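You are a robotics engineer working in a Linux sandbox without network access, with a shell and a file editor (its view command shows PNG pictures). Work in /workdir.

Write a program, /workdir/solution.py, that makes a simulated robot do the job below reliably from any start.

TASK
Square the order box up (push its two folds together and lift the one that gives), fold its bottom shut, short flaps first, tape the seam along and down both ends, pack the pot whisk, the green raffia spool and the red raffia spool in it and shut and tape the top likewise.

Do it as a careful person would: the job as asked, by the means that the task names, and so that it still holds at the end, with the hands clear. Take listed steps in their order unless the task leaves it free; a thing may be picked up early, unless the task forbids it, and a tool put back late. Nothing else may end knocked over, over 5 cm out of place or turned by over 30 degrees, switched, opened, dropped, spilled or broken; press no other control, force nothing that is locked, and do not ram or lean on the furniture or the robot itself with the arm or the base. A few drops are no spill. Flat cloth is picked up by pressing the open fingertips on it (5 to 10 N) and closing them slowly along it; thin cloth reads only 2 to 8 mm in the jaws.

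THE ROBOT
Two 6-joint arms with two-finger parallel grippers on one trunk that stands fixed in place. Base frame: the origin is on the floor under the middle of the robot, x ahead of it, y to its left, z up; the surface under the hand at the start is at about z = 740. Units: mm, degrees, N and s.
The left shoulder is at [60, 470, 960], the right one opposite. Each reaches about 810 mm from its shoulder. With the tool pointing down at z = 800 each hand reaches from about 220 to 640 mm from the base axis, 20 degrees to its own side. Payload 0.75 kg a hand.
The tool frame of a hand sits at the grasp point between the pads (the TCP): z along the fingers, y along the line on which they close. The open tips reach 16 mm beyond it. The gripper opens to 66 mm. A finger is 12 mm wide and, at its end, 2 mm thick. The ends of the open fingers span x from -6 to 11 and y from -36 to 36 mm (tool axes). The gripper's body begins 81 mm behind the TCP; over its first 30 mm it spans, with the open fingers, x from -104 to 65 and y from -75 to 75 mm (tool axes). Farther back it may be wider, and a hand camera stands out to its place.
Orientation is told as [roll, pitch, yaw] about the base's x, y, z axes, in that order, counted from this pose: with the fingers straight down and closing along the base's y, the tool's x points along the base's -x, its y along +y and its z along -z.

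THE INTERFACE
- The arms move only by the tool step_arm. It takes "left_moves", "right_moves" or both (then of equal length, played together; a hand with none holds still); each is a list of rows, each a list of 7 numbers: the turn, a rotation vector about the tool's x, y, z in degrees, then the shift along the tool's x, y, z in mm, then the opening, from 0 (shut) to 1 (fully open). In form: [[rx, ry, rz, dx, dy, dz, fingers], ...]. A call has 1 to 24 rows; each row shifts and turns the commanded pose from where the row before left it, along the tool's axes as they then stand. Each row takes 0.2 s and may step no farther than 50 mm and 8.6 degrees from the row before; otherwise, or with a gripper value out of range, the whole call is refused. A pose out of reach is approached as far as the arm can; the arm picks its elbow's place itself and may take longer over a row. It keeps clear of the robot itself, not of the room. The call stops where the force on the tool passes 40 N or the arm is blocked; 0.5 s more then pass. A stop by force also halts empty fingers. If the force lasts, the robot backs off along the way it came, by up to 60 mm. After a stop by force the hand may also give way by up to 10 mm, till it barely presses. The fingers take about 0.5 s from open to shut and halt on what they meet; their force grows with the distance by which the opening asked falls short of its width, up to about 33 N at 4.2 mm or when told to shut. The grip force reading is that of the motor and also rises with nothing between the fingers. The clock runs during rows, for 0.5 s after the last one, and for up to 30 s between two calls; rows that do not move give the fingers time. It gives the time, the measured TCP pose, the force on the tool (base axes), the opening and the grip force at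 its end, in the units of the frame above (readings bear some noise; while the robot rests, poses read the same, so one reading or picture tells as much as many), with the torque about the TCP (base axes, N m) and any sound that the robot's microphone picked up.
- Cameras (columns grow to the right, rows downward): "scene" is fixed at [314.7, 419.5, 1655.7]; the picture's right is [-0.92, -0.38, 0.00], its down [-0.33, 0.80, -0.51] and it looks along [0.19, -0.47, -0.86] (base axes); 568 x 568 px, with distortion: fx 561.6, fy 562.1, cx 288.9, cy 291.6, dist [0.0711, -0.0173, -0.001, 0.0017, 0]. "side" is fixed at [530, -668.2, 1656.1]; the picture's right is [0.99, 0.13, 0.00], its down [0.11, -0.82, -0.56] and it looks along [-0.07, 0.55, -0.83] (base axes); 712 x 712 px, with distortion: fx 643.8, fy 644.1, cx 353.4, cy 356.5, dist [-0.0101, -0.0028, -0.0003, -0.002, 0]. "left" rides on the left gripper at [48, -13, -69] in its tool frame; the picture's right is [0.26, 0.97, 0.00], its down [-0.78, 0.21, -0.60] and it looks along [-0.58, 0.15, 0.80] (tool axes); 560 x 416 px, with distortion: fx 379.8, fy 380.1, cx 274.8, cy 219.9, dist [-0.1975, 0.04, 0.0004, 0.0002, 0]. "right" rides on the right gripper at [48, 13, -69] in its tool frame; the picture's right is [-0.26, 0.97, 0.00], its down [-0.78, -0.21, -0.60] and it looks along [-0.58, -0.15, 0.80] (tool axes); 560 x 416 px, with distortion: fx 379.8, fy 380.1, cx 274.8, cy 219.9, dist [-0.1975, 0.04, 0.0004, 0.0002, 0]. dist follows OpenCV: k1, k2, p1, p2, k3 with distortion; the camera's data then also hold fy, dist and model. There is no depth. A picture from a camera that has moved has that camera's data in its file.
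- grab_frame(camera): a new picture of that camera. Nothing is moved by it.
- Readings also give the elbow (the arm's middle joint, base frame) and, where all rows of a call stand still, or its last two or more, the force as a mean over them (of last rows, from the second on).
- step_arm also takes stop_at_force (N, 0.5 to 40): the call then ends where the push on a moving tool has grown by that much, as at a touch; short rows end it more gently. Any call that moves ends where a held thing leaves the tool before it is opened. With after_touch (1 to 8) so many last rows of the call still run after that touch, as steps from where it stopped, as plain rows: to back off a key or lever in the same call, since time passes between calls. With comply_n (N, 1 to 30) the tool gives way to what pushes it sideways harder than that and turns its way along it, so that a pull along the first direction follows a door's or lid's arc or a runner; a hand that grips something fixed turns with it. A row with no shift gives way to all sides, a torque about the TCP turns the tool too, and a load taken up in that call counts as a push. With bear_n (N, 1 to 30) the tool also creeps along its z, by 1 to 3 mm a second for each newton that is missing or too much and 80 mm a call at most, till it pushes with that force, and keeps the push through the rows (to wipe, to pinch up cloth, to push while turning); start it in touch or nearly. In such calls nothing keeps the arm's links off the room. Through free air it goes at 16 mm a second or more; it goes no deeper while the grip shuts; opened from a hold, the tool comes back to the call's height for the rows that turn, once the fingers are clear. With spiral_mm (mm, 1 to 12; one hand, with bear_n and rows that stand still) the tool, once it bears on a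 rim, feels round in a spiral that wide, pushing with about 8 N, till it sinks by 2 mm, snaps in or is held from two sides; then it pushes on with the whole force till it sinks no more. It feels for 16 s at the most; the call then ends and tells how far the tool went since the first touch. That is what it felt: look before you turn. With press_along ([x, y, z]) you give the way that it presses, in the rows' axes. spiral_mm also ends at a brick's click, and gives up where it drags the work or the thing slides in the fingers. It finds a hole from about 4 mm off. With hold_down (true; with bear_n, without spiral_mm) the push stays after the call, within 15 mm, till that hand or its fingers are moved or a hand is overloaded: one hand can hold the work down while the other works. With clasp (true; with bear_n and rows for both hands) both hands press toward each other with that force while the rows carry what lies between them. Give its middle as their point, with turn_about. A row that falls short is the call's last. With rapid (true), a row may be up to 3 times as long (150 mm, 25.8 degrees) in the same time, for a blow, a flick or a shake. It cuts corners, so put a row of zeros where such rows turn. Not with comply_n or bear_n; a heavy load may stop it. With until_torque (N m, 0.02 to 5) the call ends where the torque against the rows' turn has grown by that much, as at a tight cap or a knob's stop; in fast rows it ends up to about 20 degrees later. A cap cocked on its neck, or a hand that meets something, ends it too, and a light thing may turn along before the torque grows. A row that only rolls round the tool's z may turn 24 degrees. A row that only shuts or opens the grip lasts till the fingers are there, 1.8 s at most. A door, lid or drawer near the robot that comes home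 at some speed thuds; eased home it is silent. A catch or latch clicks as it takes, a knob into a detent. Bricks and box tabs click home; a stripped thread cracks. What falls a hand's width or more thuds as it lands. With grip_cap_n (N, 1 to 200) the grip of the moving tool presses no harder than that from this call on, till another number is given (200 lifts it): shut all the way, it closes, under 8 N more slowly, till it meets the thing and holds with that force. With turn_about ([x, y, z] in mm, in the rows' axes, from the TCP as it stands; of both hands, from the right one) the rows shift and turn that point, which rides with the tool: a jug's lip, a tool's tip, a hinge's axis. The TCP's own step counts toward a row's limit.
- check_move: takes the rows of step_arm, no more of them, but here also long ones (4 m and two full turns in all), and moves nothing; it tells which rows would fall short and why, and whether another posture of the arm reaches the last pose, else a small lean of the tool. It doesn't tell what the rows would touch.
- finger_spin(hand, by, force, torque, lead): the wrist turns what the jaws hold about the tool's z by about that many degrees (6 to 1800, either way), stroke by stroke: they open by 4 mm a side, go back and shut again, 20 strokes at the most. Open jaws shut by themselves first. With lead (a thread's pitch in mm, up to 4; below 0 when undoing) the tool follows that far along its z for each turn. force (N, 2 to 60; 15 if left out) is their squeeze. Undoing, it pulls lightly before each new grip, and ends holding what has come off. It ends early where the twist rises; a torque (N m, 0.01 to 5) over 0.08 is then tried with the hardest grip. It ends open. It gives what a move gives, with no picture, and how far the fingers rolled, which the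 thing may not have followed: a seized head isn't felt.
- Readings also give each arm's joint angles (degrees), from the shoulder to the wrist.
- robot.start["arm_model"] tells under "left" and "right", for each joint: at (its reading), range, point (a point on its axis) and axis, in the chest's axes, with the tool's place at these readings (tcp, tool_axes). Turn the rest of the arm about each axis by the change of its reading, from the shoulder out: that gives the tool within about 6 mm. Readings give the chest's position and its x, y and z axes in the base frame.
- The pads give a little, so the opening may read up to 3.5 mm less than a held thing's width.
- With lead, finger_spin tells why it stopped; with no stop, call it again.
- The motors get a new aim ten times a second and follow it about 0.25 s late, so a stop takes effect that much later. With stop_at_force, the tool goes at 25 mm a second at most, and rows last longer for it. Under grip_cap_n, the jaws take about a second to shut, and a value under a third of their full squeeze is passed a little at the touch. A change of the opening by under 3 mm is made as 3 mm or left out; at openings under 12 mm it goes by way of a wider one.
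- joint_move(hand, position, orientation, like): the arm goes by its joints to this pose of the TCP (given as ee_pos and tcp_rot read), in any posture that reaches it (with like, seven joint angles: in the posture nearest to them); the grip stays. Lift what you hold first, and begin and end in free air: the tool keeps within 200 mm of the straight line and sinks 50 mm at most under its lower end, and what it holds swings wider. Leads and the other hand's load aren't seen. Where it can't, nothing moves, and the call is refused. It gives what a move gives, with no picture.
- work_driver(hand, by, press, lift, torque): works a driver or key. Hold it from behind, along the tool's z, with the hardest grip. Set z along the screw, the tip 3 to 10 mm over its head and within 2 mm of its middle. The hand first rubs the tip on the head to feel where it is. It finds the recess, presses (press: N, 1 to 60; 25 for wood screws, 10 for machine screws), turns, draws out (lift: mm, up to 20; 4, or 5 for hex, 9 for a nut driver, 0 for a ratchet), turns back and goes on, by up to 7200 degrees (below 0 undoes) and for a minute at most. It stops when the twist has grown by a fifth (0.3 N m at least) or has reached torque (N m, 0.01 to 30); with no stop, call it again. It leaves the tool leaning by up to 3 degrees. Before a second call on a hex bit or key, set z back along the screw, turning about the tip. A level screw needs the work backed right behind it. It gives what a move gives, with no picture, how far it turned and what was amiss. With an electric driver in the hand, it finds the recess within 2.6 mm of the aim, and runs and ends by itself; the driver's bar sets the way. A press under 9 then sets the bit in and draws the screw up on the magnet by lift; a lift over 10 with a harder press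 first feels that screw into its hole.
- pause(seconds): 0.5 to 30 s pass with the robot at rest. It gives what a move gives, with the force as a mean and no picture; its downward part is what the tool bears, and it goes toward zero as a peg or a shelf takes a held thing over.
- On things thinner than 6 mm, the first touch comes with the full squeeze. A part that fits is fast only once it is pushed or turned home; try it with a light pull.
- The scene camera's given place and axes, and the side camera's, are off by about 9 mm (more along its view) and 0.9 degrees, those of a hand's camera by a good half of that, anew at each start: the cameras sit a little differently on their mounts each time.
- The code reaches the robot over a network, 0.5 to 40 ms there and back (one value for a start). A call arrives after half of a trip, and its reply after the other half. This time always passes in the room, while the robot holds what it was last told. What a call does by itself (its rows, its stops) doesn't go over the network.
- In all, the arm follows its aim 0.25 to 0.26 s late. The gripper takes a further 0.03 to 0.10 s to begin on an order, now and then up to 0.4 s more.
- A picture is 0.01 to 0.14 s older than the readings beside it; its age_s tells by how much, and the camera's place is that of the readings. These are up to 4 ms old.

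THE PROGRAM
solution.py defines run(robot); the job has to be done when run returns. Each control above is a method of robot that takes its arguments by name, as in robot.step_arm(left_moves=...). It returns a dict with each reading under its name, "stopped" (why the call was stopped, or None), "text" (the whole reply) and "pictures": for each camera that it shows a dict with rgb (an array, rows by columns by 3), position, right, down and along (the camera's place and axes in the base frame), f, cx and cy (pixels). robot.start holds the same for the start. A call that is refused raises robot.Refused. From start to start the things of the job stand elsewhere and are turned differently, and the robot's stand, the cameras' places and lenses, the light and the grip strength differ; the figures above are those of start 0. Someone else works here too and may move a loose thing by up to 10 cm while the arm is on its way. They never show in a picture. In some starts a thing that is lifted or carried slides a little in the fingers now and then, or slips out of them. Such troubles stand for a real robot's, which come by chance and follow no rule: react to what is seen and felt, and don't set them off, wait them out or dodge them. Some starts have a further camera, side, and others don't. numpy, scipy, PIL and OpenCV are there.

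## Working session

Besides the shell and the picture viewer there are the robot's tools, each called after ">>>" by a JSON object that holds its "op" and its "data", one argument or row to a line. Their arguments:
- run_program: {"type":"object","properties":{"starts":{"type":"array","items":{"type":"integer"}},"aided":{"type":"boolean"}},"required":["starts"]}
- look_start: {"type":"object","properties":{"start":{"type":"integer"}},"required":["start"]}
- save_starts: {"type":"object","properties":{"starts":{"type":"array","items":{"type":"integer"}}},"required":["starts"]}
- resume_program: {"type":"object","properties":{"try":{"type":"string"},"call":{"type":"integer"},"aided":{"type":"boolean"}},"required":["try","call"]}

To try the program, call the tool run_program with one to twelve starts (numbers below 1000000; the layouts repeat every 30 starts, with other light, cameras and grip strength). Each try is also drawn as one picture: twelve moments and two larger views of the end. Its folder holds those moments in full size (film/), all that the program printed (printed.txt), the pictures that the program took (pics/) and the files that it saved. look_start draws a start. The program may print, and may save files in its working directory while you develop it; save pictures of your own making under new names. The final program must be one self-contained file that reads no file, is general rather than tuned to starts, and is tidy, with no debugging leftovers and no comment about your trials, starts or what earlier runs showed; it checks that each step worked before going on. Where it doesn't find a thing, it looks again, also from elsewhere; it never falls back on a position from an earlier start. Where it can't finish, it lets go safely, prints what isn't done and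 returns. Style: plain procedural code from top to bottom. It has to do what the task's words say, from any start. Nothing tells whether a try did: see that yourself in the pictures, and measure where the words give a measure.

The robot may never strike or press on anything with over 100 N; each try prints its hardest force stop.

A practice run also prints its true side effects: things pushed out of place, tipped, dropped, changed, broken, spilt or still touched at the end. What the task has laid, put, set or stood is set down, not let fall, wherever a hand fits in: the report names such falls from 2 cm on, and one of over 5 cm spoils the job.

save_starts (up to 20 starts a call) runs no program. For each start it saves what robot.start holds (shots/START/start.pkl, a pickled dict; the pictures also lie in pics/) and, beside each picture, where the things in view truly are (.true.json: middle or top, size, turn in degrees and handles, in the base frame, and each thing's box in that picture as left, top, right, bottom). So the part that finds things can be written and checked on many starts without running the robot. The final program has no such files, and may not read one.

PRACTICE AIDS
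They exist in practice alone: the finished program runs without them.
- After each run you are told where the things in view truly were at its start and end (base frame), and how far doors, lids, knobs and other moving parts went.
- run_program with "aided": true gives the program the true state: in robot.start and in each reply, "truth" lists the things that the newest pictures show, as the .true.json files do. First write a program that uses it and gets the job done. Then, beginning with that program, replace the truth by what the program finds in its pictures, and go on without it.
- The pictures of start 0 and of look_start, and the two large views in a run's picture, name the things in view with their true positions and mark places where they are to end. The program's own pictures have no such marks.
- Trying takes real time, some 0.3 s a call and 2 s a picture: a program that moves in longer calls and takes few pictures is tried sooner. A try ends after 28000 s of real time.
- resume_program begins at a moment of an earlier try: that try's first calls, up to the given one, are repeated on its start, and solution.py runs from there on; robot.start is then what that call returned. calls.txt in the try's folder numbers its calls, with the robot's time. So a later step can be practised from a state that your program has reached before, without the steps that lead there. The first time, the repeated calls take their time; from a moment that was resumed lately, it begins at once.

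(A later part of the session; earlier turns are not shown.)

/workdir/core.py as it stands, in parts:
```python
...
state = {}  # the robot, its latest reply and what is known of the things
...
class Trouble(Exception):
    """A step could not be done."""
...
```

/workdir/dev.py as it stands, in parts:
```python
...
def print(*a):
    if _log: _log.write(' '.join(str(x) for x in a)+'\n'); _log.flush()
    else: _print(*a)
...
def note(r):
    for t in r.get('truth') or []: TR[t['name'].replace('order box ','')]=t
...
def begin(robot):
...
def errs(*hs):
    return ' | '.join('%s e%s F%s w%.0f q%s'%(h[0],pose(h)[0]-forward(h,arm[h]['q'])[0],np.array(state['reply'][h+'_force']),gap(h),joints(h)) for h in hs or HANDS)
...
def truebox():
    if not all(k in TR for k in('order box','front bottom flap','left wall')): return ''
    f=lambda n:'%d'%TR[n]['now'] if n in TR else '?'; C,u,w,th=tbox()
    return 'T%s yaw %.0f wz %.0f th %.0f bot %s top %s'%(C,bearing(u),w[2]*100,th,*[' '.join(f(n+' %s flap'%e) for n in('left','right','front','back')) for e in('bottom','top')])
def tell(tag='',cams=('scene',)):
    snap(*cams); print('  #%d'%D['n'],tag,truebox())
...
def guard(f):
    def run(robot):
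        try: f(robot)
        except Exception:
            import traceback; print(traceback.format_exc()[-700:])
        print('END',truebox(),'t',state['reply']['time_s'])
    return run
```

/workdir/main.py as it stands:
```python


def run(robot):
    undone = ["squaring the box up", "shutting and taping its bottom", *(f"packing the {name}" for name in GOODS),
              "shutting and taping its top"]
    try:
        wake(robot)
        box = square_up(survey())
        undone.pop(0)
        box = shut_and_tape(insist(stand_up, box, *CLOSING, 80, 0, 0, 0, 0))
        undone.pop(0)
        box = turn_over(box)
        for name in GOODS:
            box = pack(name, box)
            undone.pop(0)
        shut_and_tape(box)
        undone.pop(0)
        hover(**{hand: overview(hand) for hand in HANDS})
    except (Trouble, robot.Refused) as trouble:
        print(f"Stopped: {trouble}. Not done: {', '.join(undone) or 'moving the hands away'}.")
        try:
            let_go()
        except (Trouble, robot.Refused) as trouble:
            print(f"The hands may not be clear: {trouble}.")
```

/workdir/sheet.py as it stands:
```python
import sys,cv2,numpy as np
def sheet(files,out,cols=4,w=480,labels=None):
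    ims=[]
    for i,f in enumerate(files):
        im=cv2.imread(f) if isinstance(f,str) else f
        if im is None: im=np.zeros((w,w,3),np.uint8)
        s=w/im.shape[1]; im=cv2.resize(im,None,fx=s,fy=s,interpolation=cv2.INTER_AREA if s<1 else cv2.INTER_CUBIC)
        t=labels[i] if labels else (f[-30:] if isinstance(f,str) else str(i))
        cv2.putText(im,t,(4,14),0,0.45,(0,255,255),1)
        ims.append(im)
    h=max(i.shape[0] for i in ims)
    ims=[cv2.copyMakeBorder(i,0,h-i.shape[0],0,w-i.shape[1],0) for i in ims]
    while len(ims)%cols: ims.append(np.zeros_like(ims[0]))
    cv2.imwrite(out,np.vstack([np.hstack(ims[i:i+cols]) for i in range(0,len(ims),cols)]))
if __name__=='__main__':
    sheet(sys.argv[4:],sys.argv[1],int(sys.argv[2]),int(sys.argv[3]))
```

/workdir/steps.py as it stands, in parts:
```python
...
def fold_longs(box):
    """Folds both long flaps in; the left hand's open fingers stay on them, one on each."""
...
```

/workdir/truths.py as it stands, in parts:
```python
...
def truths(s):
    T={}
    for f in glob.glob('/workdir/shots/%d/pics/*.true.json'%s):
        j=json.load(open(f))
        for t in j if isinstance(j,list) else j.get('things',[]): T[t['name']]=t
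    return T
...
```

```bash
cd /workdir; ./V 3 520 076_0:162,163,164,179,180:r 076_18:171:r; cat > e1.py <<'E'
SPLIT.add('fold_longs'); TRACE['fold_longs']=('scene','side')
def go(r):
    begin(r); print(state['box']); fold_longs(state['box'])
run=guard(go)
E
./mk see.py steps.py main.py dev.py e1.py; ls runs/076_start0/pics | tail -8; ls runs/076_start18/pics | head -5
```

```text
208_scene.json
208_scene.png
209_right.json
209_right.png
213_right.json
213_right.png
216_right.json
216_right.png
000_left.json
000_left.png
000_right.json
000_right.png
000_scene.json
```

View /workdir/v/a.png

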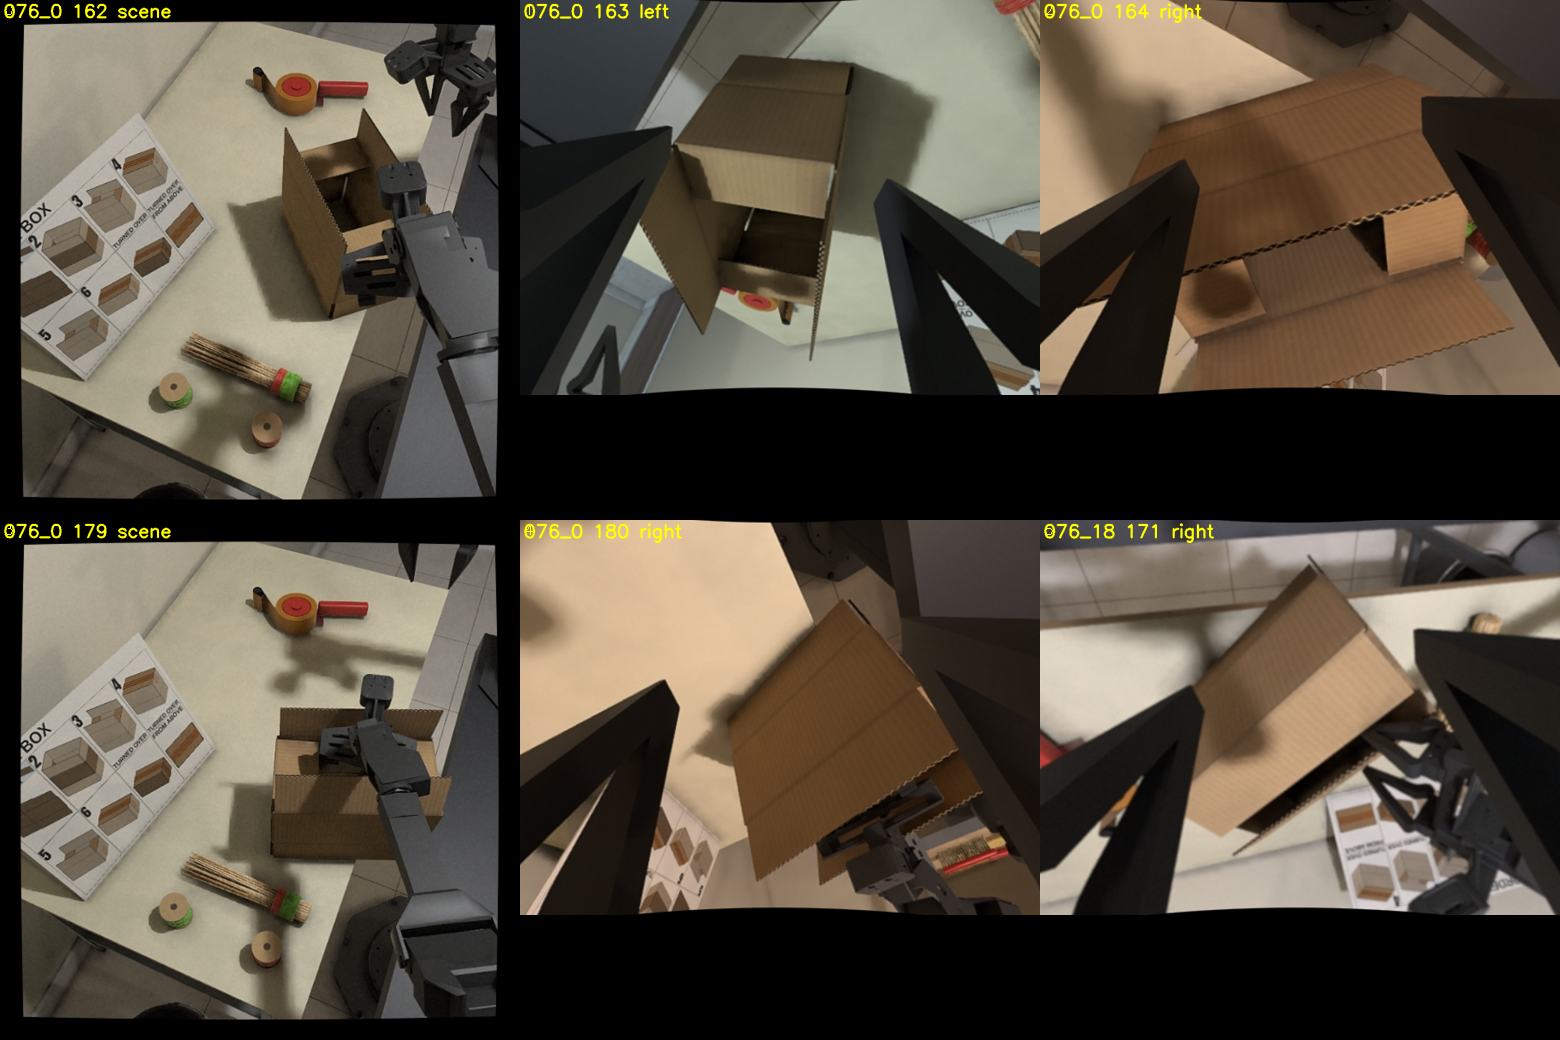

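>>> {"op": "resume_program", "data": {
  "try": "076_start0",
  "call": 164,
  "aided": true
}}

```text
start 0: the program ran to its end; ended at 312 s after 24 calls; force stops 0; side effects: order box back bottom is still touched; order box front bottom is still touched; picture: runs/077_start0/film.png
truly, at the start (base frame, mm): order box middle [511.0, -188.0, 742.0], turned -96.0 degrees; pot whisk middle [432.0, 15.0, 764.0], turned -86.0 degrees; order box inside top [457.0, -182.0, 818.0], turned -96.0 degrees; green raffia spool middle [552.0, 115.0, 768.0], turned -164.0 degrees; red raffia spool middle [372.0, 189.0, 768.0], turned 163.0 degrees; order box left bottom flap middle [423.0, -116.0, 748.0], turned to 0.0 degrees (shut 90.0, open 0.0); order box back bottom flap middle [397.0, -327.0, 751.0], turned to 0.0 degrees (shut 90.0, open 0.0); order box front bottom flap middle [413.0, -178.0, 742.0], turned to 0.0 degrees (shut 90.0, open 0.0); order box right bottom flap middle [394.0, -389.0, 744.0], turned to -0.0 degrees (shut 90.0, open 0.0); order box back wall middle [495.0, -337.0, 751.0], turned to 178.0 degrees (shut 90.0, open 0.0); order box left wall middle [518.0, -126.0, 748.0], turned to 2.0 degrees (shut 90.0, open 0.0); order box right wall middle [488.0, -400.0, 744.0], turned to 2.0 degrees (shut 90.0, open 0.0); order box back top flap middle [593.0, -348.0, 751.0], turned to 0.0 degrees (shut 90.0, open 0.0); order box front top flap middle [609.0, -199.0, 742.0], turned to 0.0 degrees (shut 90.0, open 0.0); order box left top flap middle [612.0, -136.0, 748.0], turned to 0.0 degrees (shut 90.0, open 0.0); order box right top flap middle [583.0, -410.0, 744.0], turned to -0.0 degrees (shut 90.0, open 0.0)
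truly, at the end (base frame, mm): order box middle [330.0, -201.0, 876.0], turned -46.0 degrees; pot whisk middle [456.0, 161.0, 764.0], turned -91.0 degrees; order box inside top [386.0, -148.0, 931.0], turned -46.0 degrees; green raffia spool middle [557.0, 252.0, 768.0], turned -165.0 degrees; red raffia spool middle [379.0, 251.0, 768.0], turned 163.0 degrees; order box left bottom flap middle [316.0, -77.0, 932.0], turned to 92.2 degrees (shut 90.0, open 0.0); order box front bottom flap middle [358.0, -174.0, 937.0], turned to 90.4 degrees (shut 90.0, open 0.0); order box back bottom flap middle [417.0, -124.0, 937.0], turned to 90.4 degrees (shut 90.0, open 0.0); order box left wall middle [291.0, -49.0, 876.0], turned to 88.1 degrees (shut 90.0, open 0.0); order box back wall middle [444.0, -98.0, 876.0], turned to 91.9 degrees (shut 90.0, open 0.0); order box right bottom flap middle [459.0, -221.0, 931.0], turned to 93.0 degrees (shut 90.0, open 0.0); order box left top flap middle [291.0, -49.0, 781.0], turned to 0.0 degrees (shut 90.0, open 0.0); order box front top flap middle [331.0, -200.0, 778.0], turned to 1.2 degrees (shut 90.0, open 0.0); order box back top flap middle [444.0, -98.0, 778.0], turned to 0.7 degrees (shut 90.0, open 0.0); order box right wall middle [484.0, -250.0, 876.0], turned to 88.1 degrees (shut 90.0, open 0.0); order box right top flap middle [484.0, -250.0, 782.0], turned to -0.0 degrees (shut 90.0, open 0.0)
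truly, parts that move: order box left bottom flap turns from 90 (shut) to 0 (open) degrees: 0 at the start, -11.3 to 154.9 on the way, 92.2 at the end; order box back bottom flap turns from 90 (shut) to 0 (open) degrees: 0 at the start, -15.1 to 90.4 on the way, 90.4 at the end; order box front bottom flap turns from 90 (shut) to 0 (open) degrees: 0 at the start, 0 to 90.4 on the way, 90.4 at the end; order box right bottom flap turns from 90 (shut) to 0 (open) degrees: -0 at the start, -11.4 to 156.2 on the way, 93 at the end; order box back wall turns from 90 (shut) to 0 (open) degrees: 178 at the start, 45 to 178 on the way, 91.9 at the end; order box left wall turns from 90 (shut) to 0 (open) degrees: 2 at the start, 2 to 135 on the way, 88.1 at the end; order box right wall turns from 90 (shut) to 0 (open) degrees: 2 at the start, 2 to 135 on the way, 88.1 at the end; order box back top flap turns from 90 (shut) to 0 (open) degrees: 0 at the start, 0 to 2.9 on the way, 0.7 at the end
```

```bash
cd /workdir; ./L 200; sed -n 165,182p runs/076_start0/calls.txt | cut -c1-200; ./Y 6 260 - side 1:13 385 -150 930 200
```

```text
077_start0

resumed 076_start0/state/290.4.pkl fold_shorts 0.6
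[385 -154 -48 89 90 90 2 2]
 fold_longs:1032 l e[-2 0 8] F[-12 17 -8] w66 q[53 35 39 14 72 -25] | r e[-1 -1 -0] F[8 4 3] w0 q[40 -30 127 26 43 69]
  #166  T[383 -153 876] yaw -48 wz 100 th 89 bot 92 93 0 0 top 0 0 0 1
 fold_longs:1033 l e[0 1 8] F[4 -5 4] w66 q[53 35 53 15 62 -28] | r e[-3 -0 -0] F[0 -0 4] w0 q[41 -26 138 36 30 57]
  #168  T[383 -153 876] yaw -48 wz 100 th 89 bot 92 93 0 0 top 0 0 0 1
 fold_longs:1035 l e[-3 -2 3] F[-6 16 -3] w66 q[56 36 51 14 62 -25] | r e[2 -0 -1] F[-7 -8 1] w0 q[40 -19 133 38 28 54]
  #172  T[382 -155 876] yaw -46 wz 100 th 87 bot 92 93 6 3 top 0 0 0 1
 fold_longs:1035 l e[2 2 1] F[-2 18 -2] w66 q[57 37 51 13 62 -23] | r e[2 -1 -2] F[-11 -10 2] w0 q[40 -14 129 40 27 52]
  #174  T[390 -149 876] yaw -46 wz 100 th 87 bot 92 93 21 20 top 0 0 0 2
 fold_longs:1035 l e[3 0 -1] F[7 4 6] w66 q[59 38 50 12 60 -21] | r e[2 -1 -3] F[-12 -9 1] w0 q[40 -8 127 43 25 49]
  #176  T[388 -150 876] yaw -46 wz 100 th 87 bot 92 93 50 38 top 0 0 1 0
 fold_longs:1035 l e[2 2 -4] F[6 4 8] w66 q[60 39 51 11 59 -21] | r e[1 -1 -4] F[-8 -7 5] w0 q[40 -5 126 47 23 43]
  #178  T[387 -150 876] yaw -46 wz 100 th 88 bot 92 93 68 53 top 0 0 1 0
 fold_longs:1035 l e[1 1 -5] F[3 5 8] w66 q[61 39 53 11 57 -21] | r e[2 -0 -3] F[-3 -3 8] w0 q[40 -4 126 50 22 40]
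  #180  T[388 -149 876] yaw -46 wz 100 th 88 bot 92 93 77 68 top 0 0 0 1
 fold_longs:1035 l e[-1 -1 -6] F[1 -0 10] w66 q[61 40 53 11 56 -22] | r e[1 -1 -3] F[1 -0 10] w0 q[41 -4 127 52 21 38]
  #182  T[388 -149 876] yaw -46 wz 100 th 88 bot 92 93 79 80 top 0 0 0 1
 fold_longs:1037 r e[4 0 -2] F[7 7 -2] w0 q[40 -10 130 47 23 44]
  #184  T[387 -150 876] yaw -46 wz 100 th 88 bot 92 93 78 80 top 0 0 1 0
 fold_longs:1037 r e[1 1 1] F[1 2 -5] w0 q[40 -31 128 26 43 69]
  #186  T[387 -149 876] yaw -46 wz 100 th 88 bot 92 93 78 80 top 0 0 1 0
 fold_longs:1038 l e[-2 -1 1] F[7 -10 26] w65 q[61 39 57 12 52 -22]
  #188  T[387 -150 876] yaw -46 wz 100 th 88 bot 92 93 90 90 top 0 0 1 0
END T[387 -150 876] yaw -46 wz 100 th 88 bot 92 93 90 90 top 0 0 1 0 t 311.7
165 295.6 s step_arm
166 297.8 s step_arm
167 298.5 s step_arm
168 304.1 s step_arm
169 304.9 s step_arm
170 306.9 s step_arm
171 308.8 s step_arm
172 312.5 s step_arm
173 312.6 s grab_frame
174 312.7 s grab_frame
175 320.5 s step_arm
176 320.5 s grab_frame
177 320.6 s grab_frame
178 330.9 s step_arm
179 330.9 s grab_frame
180 331.1 s grab_frame
181 341.7 s step_arm
182 344.6 s step_armTraceback (most recent call last):
  File "/workdir/./Y", line 18, in <module>
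    sheet(ims,'/workdir/v/a.png',int(sys.argv[1]),int(sys.argv[2]))
    ~~~~~^^^^^^^^^^^^^^^^^^^^^^^^^^^^^^^^^^^^^^^^^^^^^^^^^^^^^^^^^^
  File "/workdir/sheet.py", line 11, in sheet
    h=max(i.shape[0] for i in ims)
ValueError: max() iterable argument is empty
```

View /workdir/v/a.png

```text
The path /workdir/v/a.png does not exist. Please provide a valid path.
```

```bash
cd /workdir; ./Y 6 260 - scene 0:12 385 -150 930 200; cat > e1.py <<'E'
def run(r):
    note(r.start); print(truebox()); print({k:v for k,v in r.start.items() if k.endswith(('force','ee_pos'))})
    for c in('scene','side','left','right'): r.grab_frame(camera=c)
E
./mk see.py steps.py main.py dev.py e1.py
```

```text
(no output)
```

View /workdir/v/a.png

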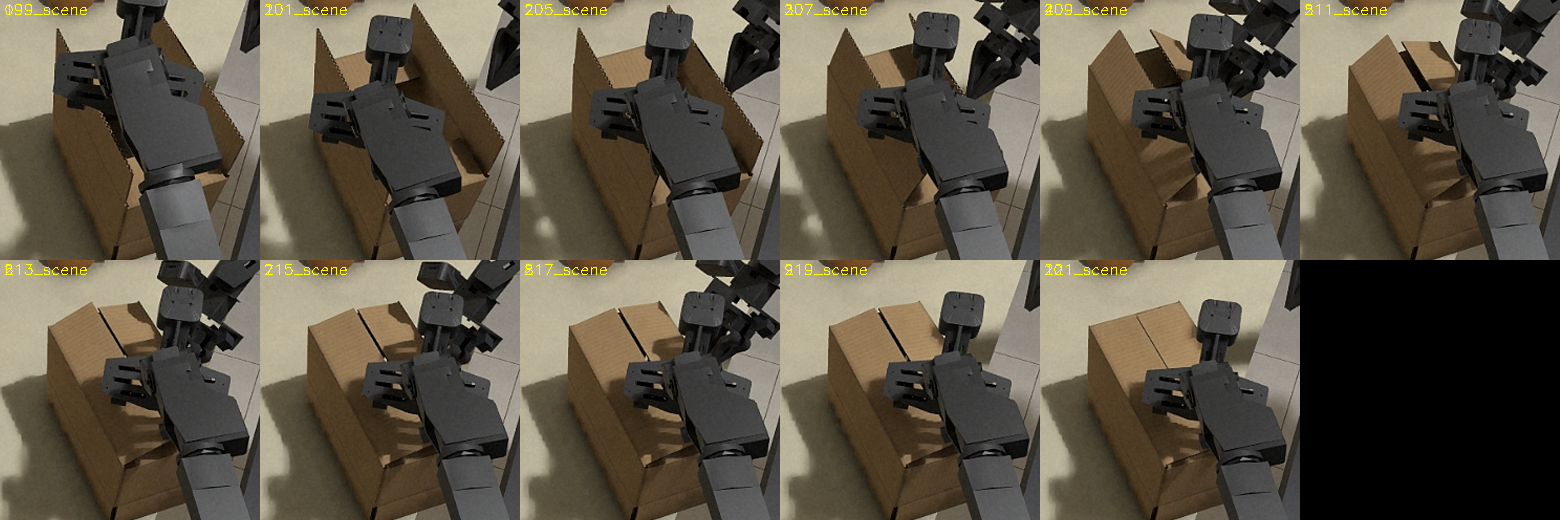

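>>> {"op": "resume_program", "data": {
  "try": "076_start0",
  "call": 167,
  "aided": true
}}

```text
start 0: the program ran to its end; ended at 299 s after 4 calls; force stops 0; side effects: none; picture: runs/078_start0/film.png
truly, at the start (base frame, mm): order box middle [511.0, -188.0, 742.0], turned -96.0 degrees; pot whisk middle [432.0, 15.0, 764.0], turned -86.0 degrees; order box inside top [457.0, -182.0, 818.0], turned -96.0 degrees; green raffia spool middle [552.0, 115.0, 768.0], turned -164.0 degrees; red raffia spool middle [372.0, 189.0, 768.0], turned 163.0 degrees; order box left bottom flap middle [423.0, -116.0, 748.0], turned to 0.0 degrees (shut 90.0, open 0.0); order box back bottom flap middle [397.0, -327.0, 751.0], turned to 0.0 degrees (shut 90.0, open 0.0); order box front bottom flap middle [413.0, -178.0, 742.0], turned to 0.0 degrees (shut 90.0, open 0.0); order box right bottom flap middle [394.0, -389.0, 744.0], turned to -0.0 degrees (shut 90.0, open 0.0); order box back wall middle [495.0, -337.0, 751.0], turned to 178.0 degrees (shut 90.0, open 0.0); order box left wall middle [518.0, -126.0, 748.0], turned to 2.0 degrees (shut 90.0, open 0.0); order box right wall middle [488.0, -400.0, 744.0], turned to 2.0 degrees (shut 90.0, open 0.0); order box back top flap middle [593.0, -348.0, 751.0], turned to 0.0 degrees (shut 90.0, open 0.0); order box front top flap middle [609.0, -199.0, 742.0], turned to 0.0 degrees (shut 90.0, open 0.0); order box left top flap middle [612.0, -136.0, 748.0], turned to 0.0 degrees (shut 90.0, open 0.0); order box right top flap middle [583.0, -410.0, 744.0], turned to -0.0 degrees (shut 90.0, open 0.0)
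truly, at the end (base frame, mm): order box middle [325.0, -204.0, 876.0], turned -48.0 degrees; pot whisk middle [456.0, 161.0, 764.0], turned -91.0 degrees; order box inside top [382.0, -153.0, 931.0], turned -48.0 degrees; green raffia spool middle [557.0, 252.0, 768.0], turned -165.0 degrees; red raffia spool middle [379.0, 251.0, 768.0], turned 163.0 degrees; order box front bottom flap middle [326.0, -204.0, 975.0], turned to 0.2 degrees (shut 90.0, open 0.0); order box back bottom flap middle [441.0, -103.0, 975.0], turned to -0.1 degrees (shut 90.0, open 0.0); order box left bottom flap middle [315.0, -79.0, 932.0], turned to 92.2 degrees (shut 90.0, open 0.0); order box back wall middle [441.0, -103.0, 876.0], turned to 90.8 degrees (shut 90.0, open 0.0); order box left wall middle [290.0, -50.0, 876.0], turned to 89.2 degrees (shut 90.0, open 0.0); order box right bottom flap middle [451.0, -228.0, 931.0], turned to 93.1 degrees (shut 90.0, open 0.0); order box front top flap middle [326.0, -204.0, 778.0], turned to 0.5 degrees (shut 90.0, open 0.0); order box back top flap middle [440.0, -103.0, 778.0], turned to 1.5 degrees (shut 90.0, open 0.0); order box right wall middle [477.0, -257.0, 876.0], turned to 89.2 degrees (shut 90.0, open 0.0); order box left top flap middle [290.0, -50.0, 782.0], turned to 0.0 degrees (shut 90.0, open 0.0); order box right top flap middle [476.0, -257.0, 782.0], turned to -0.0 degrees (shut 90.0, open 0.0)
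truly, parts that move: order box left bottom flap turns from 90 (shut) to 0 (open) degrees: 0 at the start, 0 to 92.2 on the way, 92.2 at the end; order box back bottom flap turns from 90 (shut) to 0 (open) degrees: 0 at the start, -0.1 to 0 on the way, -0.1 at the end; order box front bottom flap turns from 90 (shut) to 0 (open) degrees: 0 at the start, 0 to 0.2 on the way, 0.2 at the end; order box right bottom flap turns from 90 (shut) to 0 (open) degrees: -0 at the start, -0 to 93.1 on the way, 93.1 at the end; order box back wall turns from 90 (shut) to 0 (open) degrees: 178 at the start, 90.8 to 178 on the way, 90.8 at the end; order box left wall turns from 90 (shut) to 0 (open) degrees: 2 at the start, 2 to 89.2 on the way, 89.2 at the end; order box right wall turns from 90 (shut) to 0 (open) degrees: 2 at the start, 2 to 89.2 on the way, 89.2 at the end; order box back top flap turns from 90 (shut) to 0 (open) degrees: 0 at the start, 0 to 1.5 on the way, 1.5 at the end
```

```bash
cd /workdir; cat runs/078_start0/log.txt; ./Y 2 700 - side -1 385 -150 960 190 scene -1 385 -150 960 190 left -1 0 0 0 0 right -1 0 0 0 0
```

```text
T[383 -153 876] yaw -48 wz 100 th 89 bot 92 93 0 0 top 0 0 0 1
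{'left_ee_pos': [394.2, -55.8, 1011.9], 'left_force': [-3.0, 3.1, -3.4], 'left_gripper_force': 0.1, 'right_ee_pos': [276.5, -210.4, 1004.0], 'right_force': [-4.1, -3.4, 0.8], 'right_gripper_force': 25.4}
```

View /workdir/v/a.png

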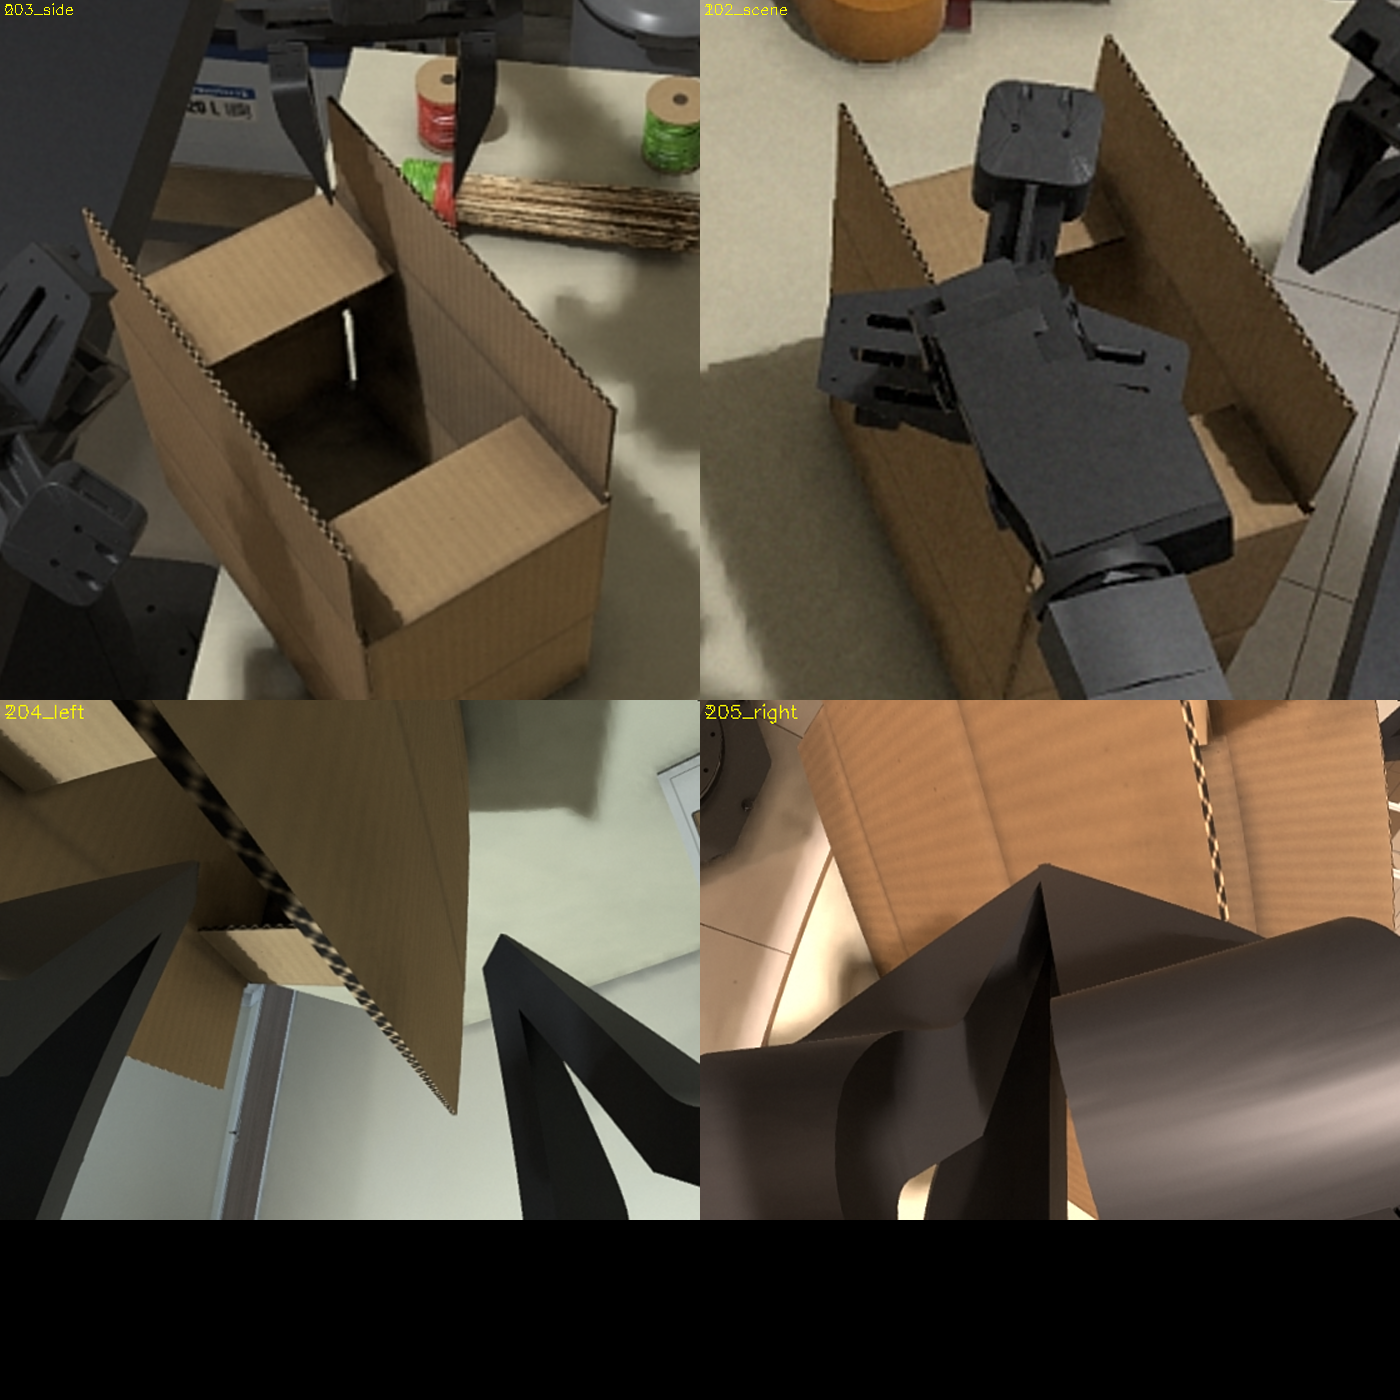

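```bash
cd /workdir; ls runs/077_start0/film runs/078_start0/film; cat runs/077_start0/calls.txt | tail -26 | head -8; grep -c . runs/076_start0/printed.txt
```

```text
runs/077_start0/film:
00_0s.png
01_28s.png
02_60s.png
03_83s.png
04_108s.png
05_140s.png
06_180s.png
07_227s.png
08_282s.png
09_302s.png
10_307s.png
11_312s.png

runs/078_start0/film:
00_291s.png
01_291s.png
02_291s.png
03_299s.png
04_299s.png
05_299s.png
06_299s.png
07_299s.png
08_299s.png
09_299s.png
10_299s.png
11_299s.png
163 290.6 s grab_frame
164 290.7 s grab_frame
165 294.8 s step_arm
166 294.9 s grab_frame
167 296.7 s step_arm
168 296.7 s grab_frame
169 297.7 s step_arm
170 298.4 s step_arm
0
```

```bash
cd /workdir; cat > e1.py <<'E'
def go(r):
    global both
    begin(r); print(state['box']); b=both; n=[0]
    def both(*a,**k):
        b(*a,**k); n[0]+=1; print(errs())
        if n[0]==2: tell(); raise Trouble('end')
    fold_longs(state['box'])
run=guard(go)
E
./mk see.py steps.py main.py dev.py e1.py
```

```text
(no output)
```

>>> {"op": "resume_program", "data": {
  "try": "076_start0",
  "call": 164,
  "aided": true
}}

```text
start 0: the program ran to its end; ended at 304 s after 7 calls; force stops 0; side effects: order box back bottom is still touched; order box front bottom is still touched; picture: runs/079_start0/film.png
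truly, at the start (base frame, mm): order box middle [511.0, -188.0, 742.0], turned -96.0 degrees; pot whisk middle [432.0, 15.0, 764.0], turned -86.0 degrees; order box inside top [457.0, -182.0, 818.0], turned -96.0 degrees; green raffia spool middle [552.0, 115.0, 768.0], turned -164.0 degrees; red raffia spool middle [372.0, 189.0, 768.0], turned 163.0 degrees; order box left bottom flap middle [423.0, -116.0, 748.0], turned to 0.0 degrees (shut 90.0, open 0.0); order box back bottom flap middle [397.0, -327.0, 751.0], turned to 0.0 degrees (shut 90.0, open 0.0); order box front bottom flap middle [413.0, -178.0, 742.0], turned to 0.0 degrees (shut 90.0, open 0.0); order box right bottom flap middle [394.0, -389.0, 744.0], turned to -0.0 degrees (shut 90.0, open 0.0); order box back wall middle [495.0, -337.0, 751.0], turned to 178.0 degrees (shut 90.0, open 0.0); order box left wall middle [518.0, -126.0, 748.0], turned to 2.0 degrees (shut 90.0, open 0.0); order box right wall middle [488.0, -400.0, 744.0], turned to 2.0 degrees (shut 90.0, open 0.0); order box back top flap middle [593.0, -348.0, 751.0], turned to 0.0 degrees (shut 90.0, open 0.0); order box front top flap middle [609.0, -199.0, 742.0], turned to 0.0 degrees (shut 90.0, open 0.0); order box left top flap middle [612.0, -136.0, 748.0], turned to 0.0 degrees (shut 90.0, open 0.0); order box right top flap middle [583.0, -410.0, 744.0], turned to -0.0 degrees (shut 90.0, open 0.0)
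truly, at the end (base frame, mm): order box middle [333.0, -201.0, 876.0], turned -46.0 degrees; pot whisk middle [456.0, 161.0, 764.0], turned -91.0 degrees; order box inside top [388.0, -147.0, 931.0], turned -46.0 degrees; green raffia spool middle [557.0, 252.0, 768.0], turned -165.0 degrees; red raffia spool middle [379.0, 251.0, 768.0], turned 163.0 degrees; order box front bottom flap middle [360.0, -174.0, 943.0], turned to 81.5 degrees (shut 90.0, open 0.0); order box left bottom flap middle [319.0, -77.0, 932.0], turned to 92.1 degrees (shut 90.0, open 0.0); order box back bottom flap middle [419.0, -123.0, 943.0], turned to 80.9 degrees (shut 90.0, open 0.0); order box left wall middle [293.0, -48.0, 876.0], turned to 88.4 degrees (shut 90.0, open 0.0); order box back wall middle [446.0, -97.0, 876.0], turned to 91.6 degrees (shut 90.0, open 0.0); order box right bottom flap middle [460.0, -221.0, 931.0], turned to 93.0 degrees (shut 90.0, open 0.0); order box front top flap middle [333.0, -200.0, 778.0], turned to 1.1 degrees (shut 90.0, open 0.0); order box right wall middle [486.0, -249.0, 876.0], turned to 88.4 degrees (shut 90.0, open 0.0); order box left top flap middle [293.0, -48.0, 781.0], turned to 0.0 degrees (shut 90.0, open 0.0); order box back top flap middle [446.0, -97.0, 778.0], turned to 0.5 degrees (shut 90.0, open 0.0); order box right top flap middle [486.0, -249.0, 782.0], turned to -0.0 degrees (shut 90.0, open 0.0)
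truly, parts that move: order box left bottom flap turns from 90 (shut) to 0 (open) degrees: 0 at the start, 0 to 92.2 on the way, 92.1 at the end; order box back bottom flap turns from 90 (shut) to 0 (open) degrees: 0 at the start, -0.1 to 80.9 on the way, 80.9 at the end; order box front bottom flap turns from 90 (shut) to 0 (open) degrees: 0 at the start, 0 to 81.5 on the way, 81.5 at the end; order box right bottom flap turns from 90 (shut) to 0 (open) degrees: -0 at the start, -0 to 93.1 on the way, 93 at the end; order box back wall turns from 90 (shut) to 0 (open) degrees: 178 at the start, 90.8 to 178 on the way, 91.6 at the end; order box left wall turns from 90 (shut) to 0 (open) degrees: 2 at the start, 2 to 89.2 on the way, 88.4 at the end; order box right wall turns from 90 (shut) to 0 (open) degrees: 2 at the start, 2 to 89.2 on the way, 88.4 at the end; order box back top flap turns from 90 (shut) to 0 (open) degrees: 0 at the start, 0 to 1.5 on the way, 0.5 at the end
```

```bash
cd /workdir; cat > e1.py <<'E'
def run(r):
    note(r.start); print(truebox()); print({k:v for k,v in r.start.items() if k.endswith(('force','ee_pos'))})
    for c in('scene','side','left','right'):
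        try: r.grab_frame(camera=c)
        except Exception: pass
E
./mk see.py steps.py main.py dev.py e1.py; tail -9 runs/079_start0/calls.txt; cat runs/079_start0/log.txt
```

```text
163 290.6 s grab_frame
164 290.7 s grab_frame
165 294.6 s step_arm
166 296.6 s step_arm
167 297.4 s step_arm
168 298.1 s step_arm
169 303.6 s step_arm
170 304.4 s step_arm
171 304.4 s grab_frame
resumed 076_start0/state/290.4.pkl fold_shorts 0.6
[385 -154 -48 89 90 90 2 2]
l e[-0 1 6] F[4 -5 4] w66 q[53 35 53 15 62 -29] | r e[-4 0 -1] F[-0 -0 5] w0 q[41 -26 138 35 30 57]
l e[2 2 -7] F[7 -11 12] w66 q[61 39 55 11 55 -22] | r e[3 -1 -4] F[1 0 8] w0 q[40 -3 127 52 21 38]
  #171  T[390 -149 876] yaw -46 wz 100 th 88 bot 92 93 81 80 top 0 0 1 0
t recent call last):
  File "solution.py", line 1485, in run
    try: f(robot)
         ~^^^^^^^
  File "solution.py", line 1496, in go
    fold_longs(state['box'])
    ~~~~~~~~~~^^^^^^^^^^^^^^
  File "solution.py", line 1035, in fold_longs
    both([(far(a, push), near(b, push)) for a, b, push in
    ~~~~^^^^^^^^^^^^^^^^^^^^^^^^^^^^^^^^^^^^^^^^^^^^^^^^^
          (*first, (15, 25, 8), (35, 50, 9), (48, 66, 9), (60, 75, 9), (70, 78, 9))], step=8)
          ^^^^^^^^^^^^^^^^^^^^^^^^^^^^^^^^^^^^^^^^^^^^^^^^^^^^^^^^^^^^^^^^^^^^^^^^^^^^^^^^^^^
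  File "solution.py", line 1495, in both
    if n[0]==2: tell(); raise Trouble('end')
                        ^^^^^^^^^^^^^^^^^^^^
<run_path>.Trouble: end

END T[390 -149 876] yaw -46 wz 100 th 88 bot 92 93 81 80 top 0 0 1 0 t 304.4
```

>>> {"op": "resume_program", "data": {
  "try": "076_start0",
  "call": 169,
  "aided": true
}}

```text
start 0: the program ran to its end; ended at 305 s after 4 calls; force stops 0; side effects: none; picture: runs/080_start0/film.png
truly, at the start (base frame, mm): order box middle [511.0, -188.0, 742.0], turned -96.0 degrees; pot whisk middle [432.0, 15.0, 764.0], turned -86.0 degrees; order box inside top [457.0, -182.0, 818.0], turned -96.0 degrees; green raffia spool middle [552.0, 115.0, 768.0], turned -164.0 degrees; red raffia spool middle [372.0, 189.0, 768.0], turned 163.0 degrees; order box left bottom flap middle [423.0, -116.0, 748.0], turned to 0.0 degrees (shut 90.0, open 0.0); order box back bottom flap middle [397.0, -327.0, 751.0], turned to 0.0 degrees (shut 90.0, open 0.0); order box front bottom flap middle [413.0, -178.0, 742.0], turned to 0.0 degrees (shut 90.0, open 0.0); order box right bottom flap middle [394.0, -389.0, 744.0], turned to -0.0 degrees (shut 90.0, open 0.0); order box back wall middle [495.0, -337.0, 751.0], turned to 178.0 degrees (shut 90.0, open 0.0); order box left wall middle [518.0, -126.0, 748.0], turned to 2.0 degrees (shut 90.0, open 0.0); order box right wall middle [488.0, -400.0, 744.0], turned to 2.0 degrees (shut 90.0, open 0.0); order box back top flap middle [593.0, -348.0, 751.0], turned to 0.0 degrees (shut 90.0, open 0.0); order box front top flap middle [609.0, -199.0, 742.0], turned to 0.0 degrees (shut 90.0, open 0.0); order box left top flap middle [612.0, -136.0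, 748.0], turned to 0.0 degrees (shut 90.0, open 0.0); order box right top flap middle [583.0, -410.0, 744.0], turned to -0.0 degrees (shut 90.0, open 0.0)
truly, at the end (base frame, mm): order box middle [362.0, -117.0, 876.0], turned 21.0 degrees; pot whisk middle [456.0, 161.0, 764.0], turned -91.0 degrees; order box inside top [334.0, -45.0, 931.0], turned 21.0 degrees; green raffia spool middle [557.0, 252.0, 768.0], turned -165.0 degrees; red raffia spool middle [379.0, 251.0, 768.0], turned 163.0 degrees; order box front bottom flap middle [362.0, -117.0, 975.0], turned to -0.6 degrees (shut 90.0, open 0.0); order box left bottom flap middle [243.0, -82.0, 932.0], turned to 92.1 degrees (shut 90.0, open 0.0); order box back bottom flap middle [317.0, 16.0, 973.0], turned to 21.3 degrees (shut 90.0, open 0.0); order box right bottom flap middle [430.0, -5.0, 931.0], turned to 92.7 degrees (shut 90.0, open 0.0); order box back wall middle [312.0, 29.0, 876.0], turned to 92.6 degrees (shut 90.0, open 0.0); order box left wall middle [207.0, -95.0, 876.0], turned to 87.4 degrees (shut 90.0, open 0.0); order box front top flap middle [362.0, -117.0, 778.0], turned to -0.4 degrees (shut 90.0, open 0.0); order box right wall middle [466.0, 7.0, 876.0], turned to 87.4 degrees (shut 90.0, open 0.0); order box left top flap middle [207.0, -95.0, 782.0], turned to 0.0 degrees (shut 90.0, open 0.0); order box back top flap middle [312.0, 28.0, 778.0], turned to 1.4 degrees (shut 90.0, open 0.0); order box right top flap middle [467.0, 7.0, 782.0], turned to -0.0 degrees (shut 90.0, open 0.0)
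truly, parts that move: order box left bottom flap turns from 90 (shut) to 0 (open) degrees: 0 at the start, 0 to 92.2 on the way, 92.1 at the end; order box back bottom flap turns from 90 (shut) to 0 (open) degrees: 0 at the start, -0.1 to 21.3 on the way, 21.3 at the end; order box front bottom flap turns from 90 (shut) to 0 (open) degrees: 0 at the start, -0.6 to 0.2 on the way, -0.6 at the end; order box right bottom flap turns from 90 (shut) to 0 (open) degrees: -0 at the start, -0 to 93.1 on the way, 92.7 at the end; order box back wall turns from 90 (shut) to 0 (open) degrees: 178 at the start, 90.8 to 178 on the way, 92.6 at the end; order box left wall turns from 90 (shut) to 0 (open) degrees: 2 at the start, 2 to 89.2 on the way, 87.4 at the end; order box right wall turns from 90 (shut) to 0 (open) degrees: 2 at the start, 2 to 89.2 on the way, 87.4 at the end; order box back top flap turns from 90 (shut) to 0 (open) degrees: 0 at the start, 0 to 1.5 on the way, 1.4 at the end
```

```bash
cd /workdir; for s in 1 3 18; do echo == $s; grep -E "roller_offset|heard|stopped" runs/076_start$s/log.txt | sed 's/heard: //g' | awk '{printf "%s; ", $0} END{print ""}' | sed 's/  */ /g; s/ | /|/g' | cut -c1-2200; done; grep -n "" solution.py | sed -n '1150,1178p' | cut -c1-110
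```

```text
== 1
 #98 push_folds:909 thud; #200 roller_offset [-57 30]; #203 roller_offset [-23 28]; #206 touch:1151 rip; #207 tape:1165 rip; #209 touch:1151 rip; #211 touch:1151 snap; #272 take_gun:1079 stopped in row 3 (right hand): the force on the tool passed its limit at 40 N ; ; #273 take_gun:1079 stopped in row 3 (right hand): the force on the tool passed its limit at 40 N ; ; #284 roller_offset [-46 31]; #287 roller_offset [-22 29]; #290 touch:1151 rip; #291 tape:1165 rip; #293 touch:1151 rip; #294 touch:1151 rip, rip; #295 touch:1151 rip; #297 touch:1151 rip, rip; #298 touch:1151 rip, rip; #299 touch:1151 rip; #306 tape:1176 rip; #307 tape:1177 snap; #354 take_gun:1079 stopped in row 3 (right hand): the force on the tool passed its limit at 40 N ; ; #363 roller_offset [-55 32]; #366 roller_offset [-26 28]; #371 touch:1151 rip; #372 tape:1165 rip, rip; #375 touch:1151 rip; #376 touch:1151 rip; #378 touch:1151 rip, rip; #379 touch:1151 rip; #380 touch:1151 rip; #383 touch:1151 rip; #384 tape:1176 rip; #385 tape:1177 snap; #434 take_gun:1079 stopped in row 3 (right hand): the force on the tool passed its limit at 40 N ; ; #443 roller_offset [-32 29]; #446 roller_offset [-24 28]; #451 touch:1151 rip; #452 tape:1165 rip, rip; #455 touch:1151 rip; #456 touch:1151 rip; #458 touch:1151 rip, rip; #459 touch:1151 rip, rip; #460 touch:1151 rip; #463 touch:1151 rip; #464 tape:1176 rip; #465 tape:1177 snap; 
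== 3
 #102 slide:841 stopped in row 2 (right hand): the force on the tool passed its limit at 46 N ; ; #211 roller_offset [-36 24]; #214 roller_offset [-26 26]; #217 touch:1151 rip; #218 tape:1165 rip, rip; #221 touch:1151 rip; #222 touch:1151 rip, rip; #224 touch:1151 rip, rip; #225 touch:1151 rip, rip; #226 touch:1151 rip; #231 touch:1151 rip; #232 tape:1176 rip; #233 tape:1177 snap; #285 roller_offset [-43 26]; #287 roller_offset [-25 30]; #291 touch:1151 rip; #292 tape:1165 rip, rip; #298 touch:1151 snap; #359 roller_offset [-70 30]; #361 roller_offset [-29 24]; #366 touch:1151 rip; #367 tape:1165 rip; #370 touch:1151 rip; #371 touch:1151 rip, rip; #373 touch:1151 rip, rip; #374 touch:1151 rip; #375 touch:1151 rip; #383 tape:1177 snap; #388 return_gun:1085 stopped in row 5 (right hand): the held thing left the tool; ; 
== 18
#188 roller_offset [-56 33]; #190 roller_offset [-26 36]; #197 touch:1151 rip; #201 touch:1151 snap; 
1150:        """Presses the roller on; returns how much sooner than meant it has met the card."""
1151:        move(right=way, step=6)
1152:        return np.clip((fingertip("right", way["at"]) - way["point"]) @ normal, -12, 12)
1153:    empty = look("left")
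1154:    move(right=roll(260, 40, 100, aside=-80))
1155:    for _ in range(3):
1156:        move(right=roll(200, 30, 100, aside=-25))
1157:        settle("right")
1158:        aside, high = vec(25, 0) + roller_offset(empty, look("left"), box)
1159:        state["hold"] += vec(aside / 3.5, np.clip(30 - high, -8, 8))
1160:        if abs(aside) < 5:
1161:            break
1162:    move(right=[roll(195, 0, 125), roll(185, -30, 150), roll(172, -52, 152)], step=15)
1163:    settle("right")
1164:    wall = 153 + touch(roll(153, -52, 152, 6), u)
1165:    move(right=[roll(wall, -48, 152, 6.5, -2), roll(wall, 14, 152, 6.5, -2), roll(wall + 6, 30, 150)], st
1166:    move(right=[roll(150, 36, 125), roll(136, 28, 97)], step=12)
1167:    top = 12 + touch(roll(134, 12, 97, 0, 7), Z)
1168:    for along in (80, 25, -45, -100, -140):
1169:        top += touch(roll(along, top, 95, 0, 11, 3), Z) * 0.7
1170:        if along == 25:
1171:            side, spot = leaning(unit(v - u * 0.6), 45), middle - u * 30 + v * 58 + Z * 3
1172:            move(left=[aimed("left", Z * 30), aim(spot + Z * 35, side, grip=0), aim(spot, side), aim(spot
1173:    move(right=[roll(-152, top + 12, 85, aside=3), roll(-172, 22, 55, aside=5), roll(-172, -16, 18, aside
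1174:    settle("right")
1175:    wall = -153 - touch(roll(-153, -16, 18, -6, 0, 7), -u)
1176:    move(right=[roll(wall, high, pitch, -6.5, 2, 7) for high, pitch in ((-20, 18), (-40, 20), (-57, 22))]
1177:    move(right=[roll(-180, -45, 30), roll(-205, -10, 55), roll(-205, 80, 85)], step=10)
1178:    rise("left")
```

```bash
cd /workdir; cat truths.py; python3 - <<'E'
from truths import truths
import numpy as np
out=[]
for s in range(30):
    try:
        T=truths(s); T=T if isinstance(T,dict) else {t['name']:t for t in T}
        g=T['red tape gun']; out.append('%d:(%d,%d,%d)'%(s,*g['centre'][:2],g['yaw']))
    except Exception as e: out.append('%d:%s'%(s,e))
print(' '.join(out))
E
ls runs/076_start3/film; ./L 200 076_start3 | grep -v rip | tail -16; python3 - <<'E'
import cv2,glob
from sheet import sheet
f=sorted(glob.glob('/workdir/runs/076_start3/film/*'))
sheet([cv2.imread(x) for x in f[-3:]],'/workdir/v/a.png',3,520)
E
```

```text
from lib0 import *
import json,glob
def truths(s):
    T={}
    for f in glob.glob('/workdir/shots/%d/pics/*.true.json'%s):
        j=json.load(open(f))
        for t in j if isinstance(j,list) else j.get('things',[]): T[t['name']]=t
    return T
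def corners(t,T):
    n=t['name']
    if 'centre' not in t: return None
    c=np.array(t['centre'])
    if 'spool' in n:
        a=np.linspace(0,6.283,24); return np.array([c+vec(26*np.cos(x),26*np.sin(x),z) for x in a for z in(-28,28)])
    if 'flap' in n:
        ax=unit(t['axis']); e=unit(c-np.array(t['pivot'])); w=73 if('left' in n or 'right' in n) else 135.5
        w-=4*(w<100)
        return np.array([c+ax*w*i+e*34.5*j+np.cross(ax,e)*1.75*k for i in(-1,1) for j in(-1,1) for k in(-1,1)])
def truecam(cam,things,R0=None):
    T={t['name']:t for t in things}; H,Wd=cam['rgb'].shape[:2]; data=[]
    for t in things:
        P=corners(t,T)
        if P is None or 'box' not in t: continue
        b=np.array(t['box'],float)
        if b[0]>2 and b[1]>2 and b[2]<Wd-2 and b[3]<H-2: data.append((P,b))
    def mk(x):
        R=Rot.from_rotvec(x[:3],degrees=True).as_matrix(); c=dict(cam); c['position']=cam['position']+x[3:]
        for k in('right','down','along'): c[k]=R@cam[k]
        return c
    def res(x):
        c=mk(x); return np.concatenate([np.r_[project(c,P).min(0),project(c,P).max(0)]-b for P,b in data]+[x[3:]/30,x[:3]/10])
    if len(data)<2: return None
    s=least_squares(res,np.zeros(6),loss='soft_l1'); return s.x,np.abs(s.fun[:-6]).mean(),len(data),mk(s.x)
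0:'red tape gun' 1:'red tape gun' 2:'red tape gun' 3:'red tape gun' 4:'red tape gun' 5:(532,-633,34) 6:'red tape gun' 7:'red tape gun' 8:'red tape gun' 9:'red tape gun' 10:'red tape gun' 11:'red tape gun' 12:'red tape gun' 13:'red tape gun' 14:'red tape gun' 15:'red tape gun' 16:(557,-617,5) 17:'red tape gun' 18:'red tape gun' 19:'red tape gun' 20:'red tape gun' 21:'red tape gun' 22:'red tape gun' 23:'red tape gun' 24:'red tape gun' 25:'red tape gun' 26:'red tape gun' 27:(499,-601,10) 28:'red tape gun' 29:'red tape gun'
00_0s.png
01_33s.png
02_75s.png
03_130s.png
04_163s.png
05_236s.png
06_305s.png
07_429s.png
08_484s.png
09_581s.png
10_649s.png
11_799s.png
#359 roller_offset [-70  30]
#361 roller_offset [-29  24]
   #383 tape:1177 heard: snap
   #388 return_gun:1085 stopped in row 5 (right hand): the held thing left the tool;
return_gun: a held thing has slipped out of the fingers
#392 recognise tape  0.00 None
#394 recognise tape  0.00 None
#396 recognise tape  0.00 None
#398 recognise tape  0.00 None
#400 recognise tape  0.00 None
#402 recognise tape  0.00 None
#404 recognise tape  0.00 None
#406 recognise tape  0.00 None
#408 recognise tape  0.00 None
Stopped: the tape gun is not back in its place. Not done: shutting and taping its bottom, packing the pot whisk, packing the green raffia spool, packing the red raffia spool, shutting and taping its t
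END T[354 -103 876] yaw -47 wz 100 th 87 bot 92 93 90 90 top 0 0 1 0 t 798.6
```

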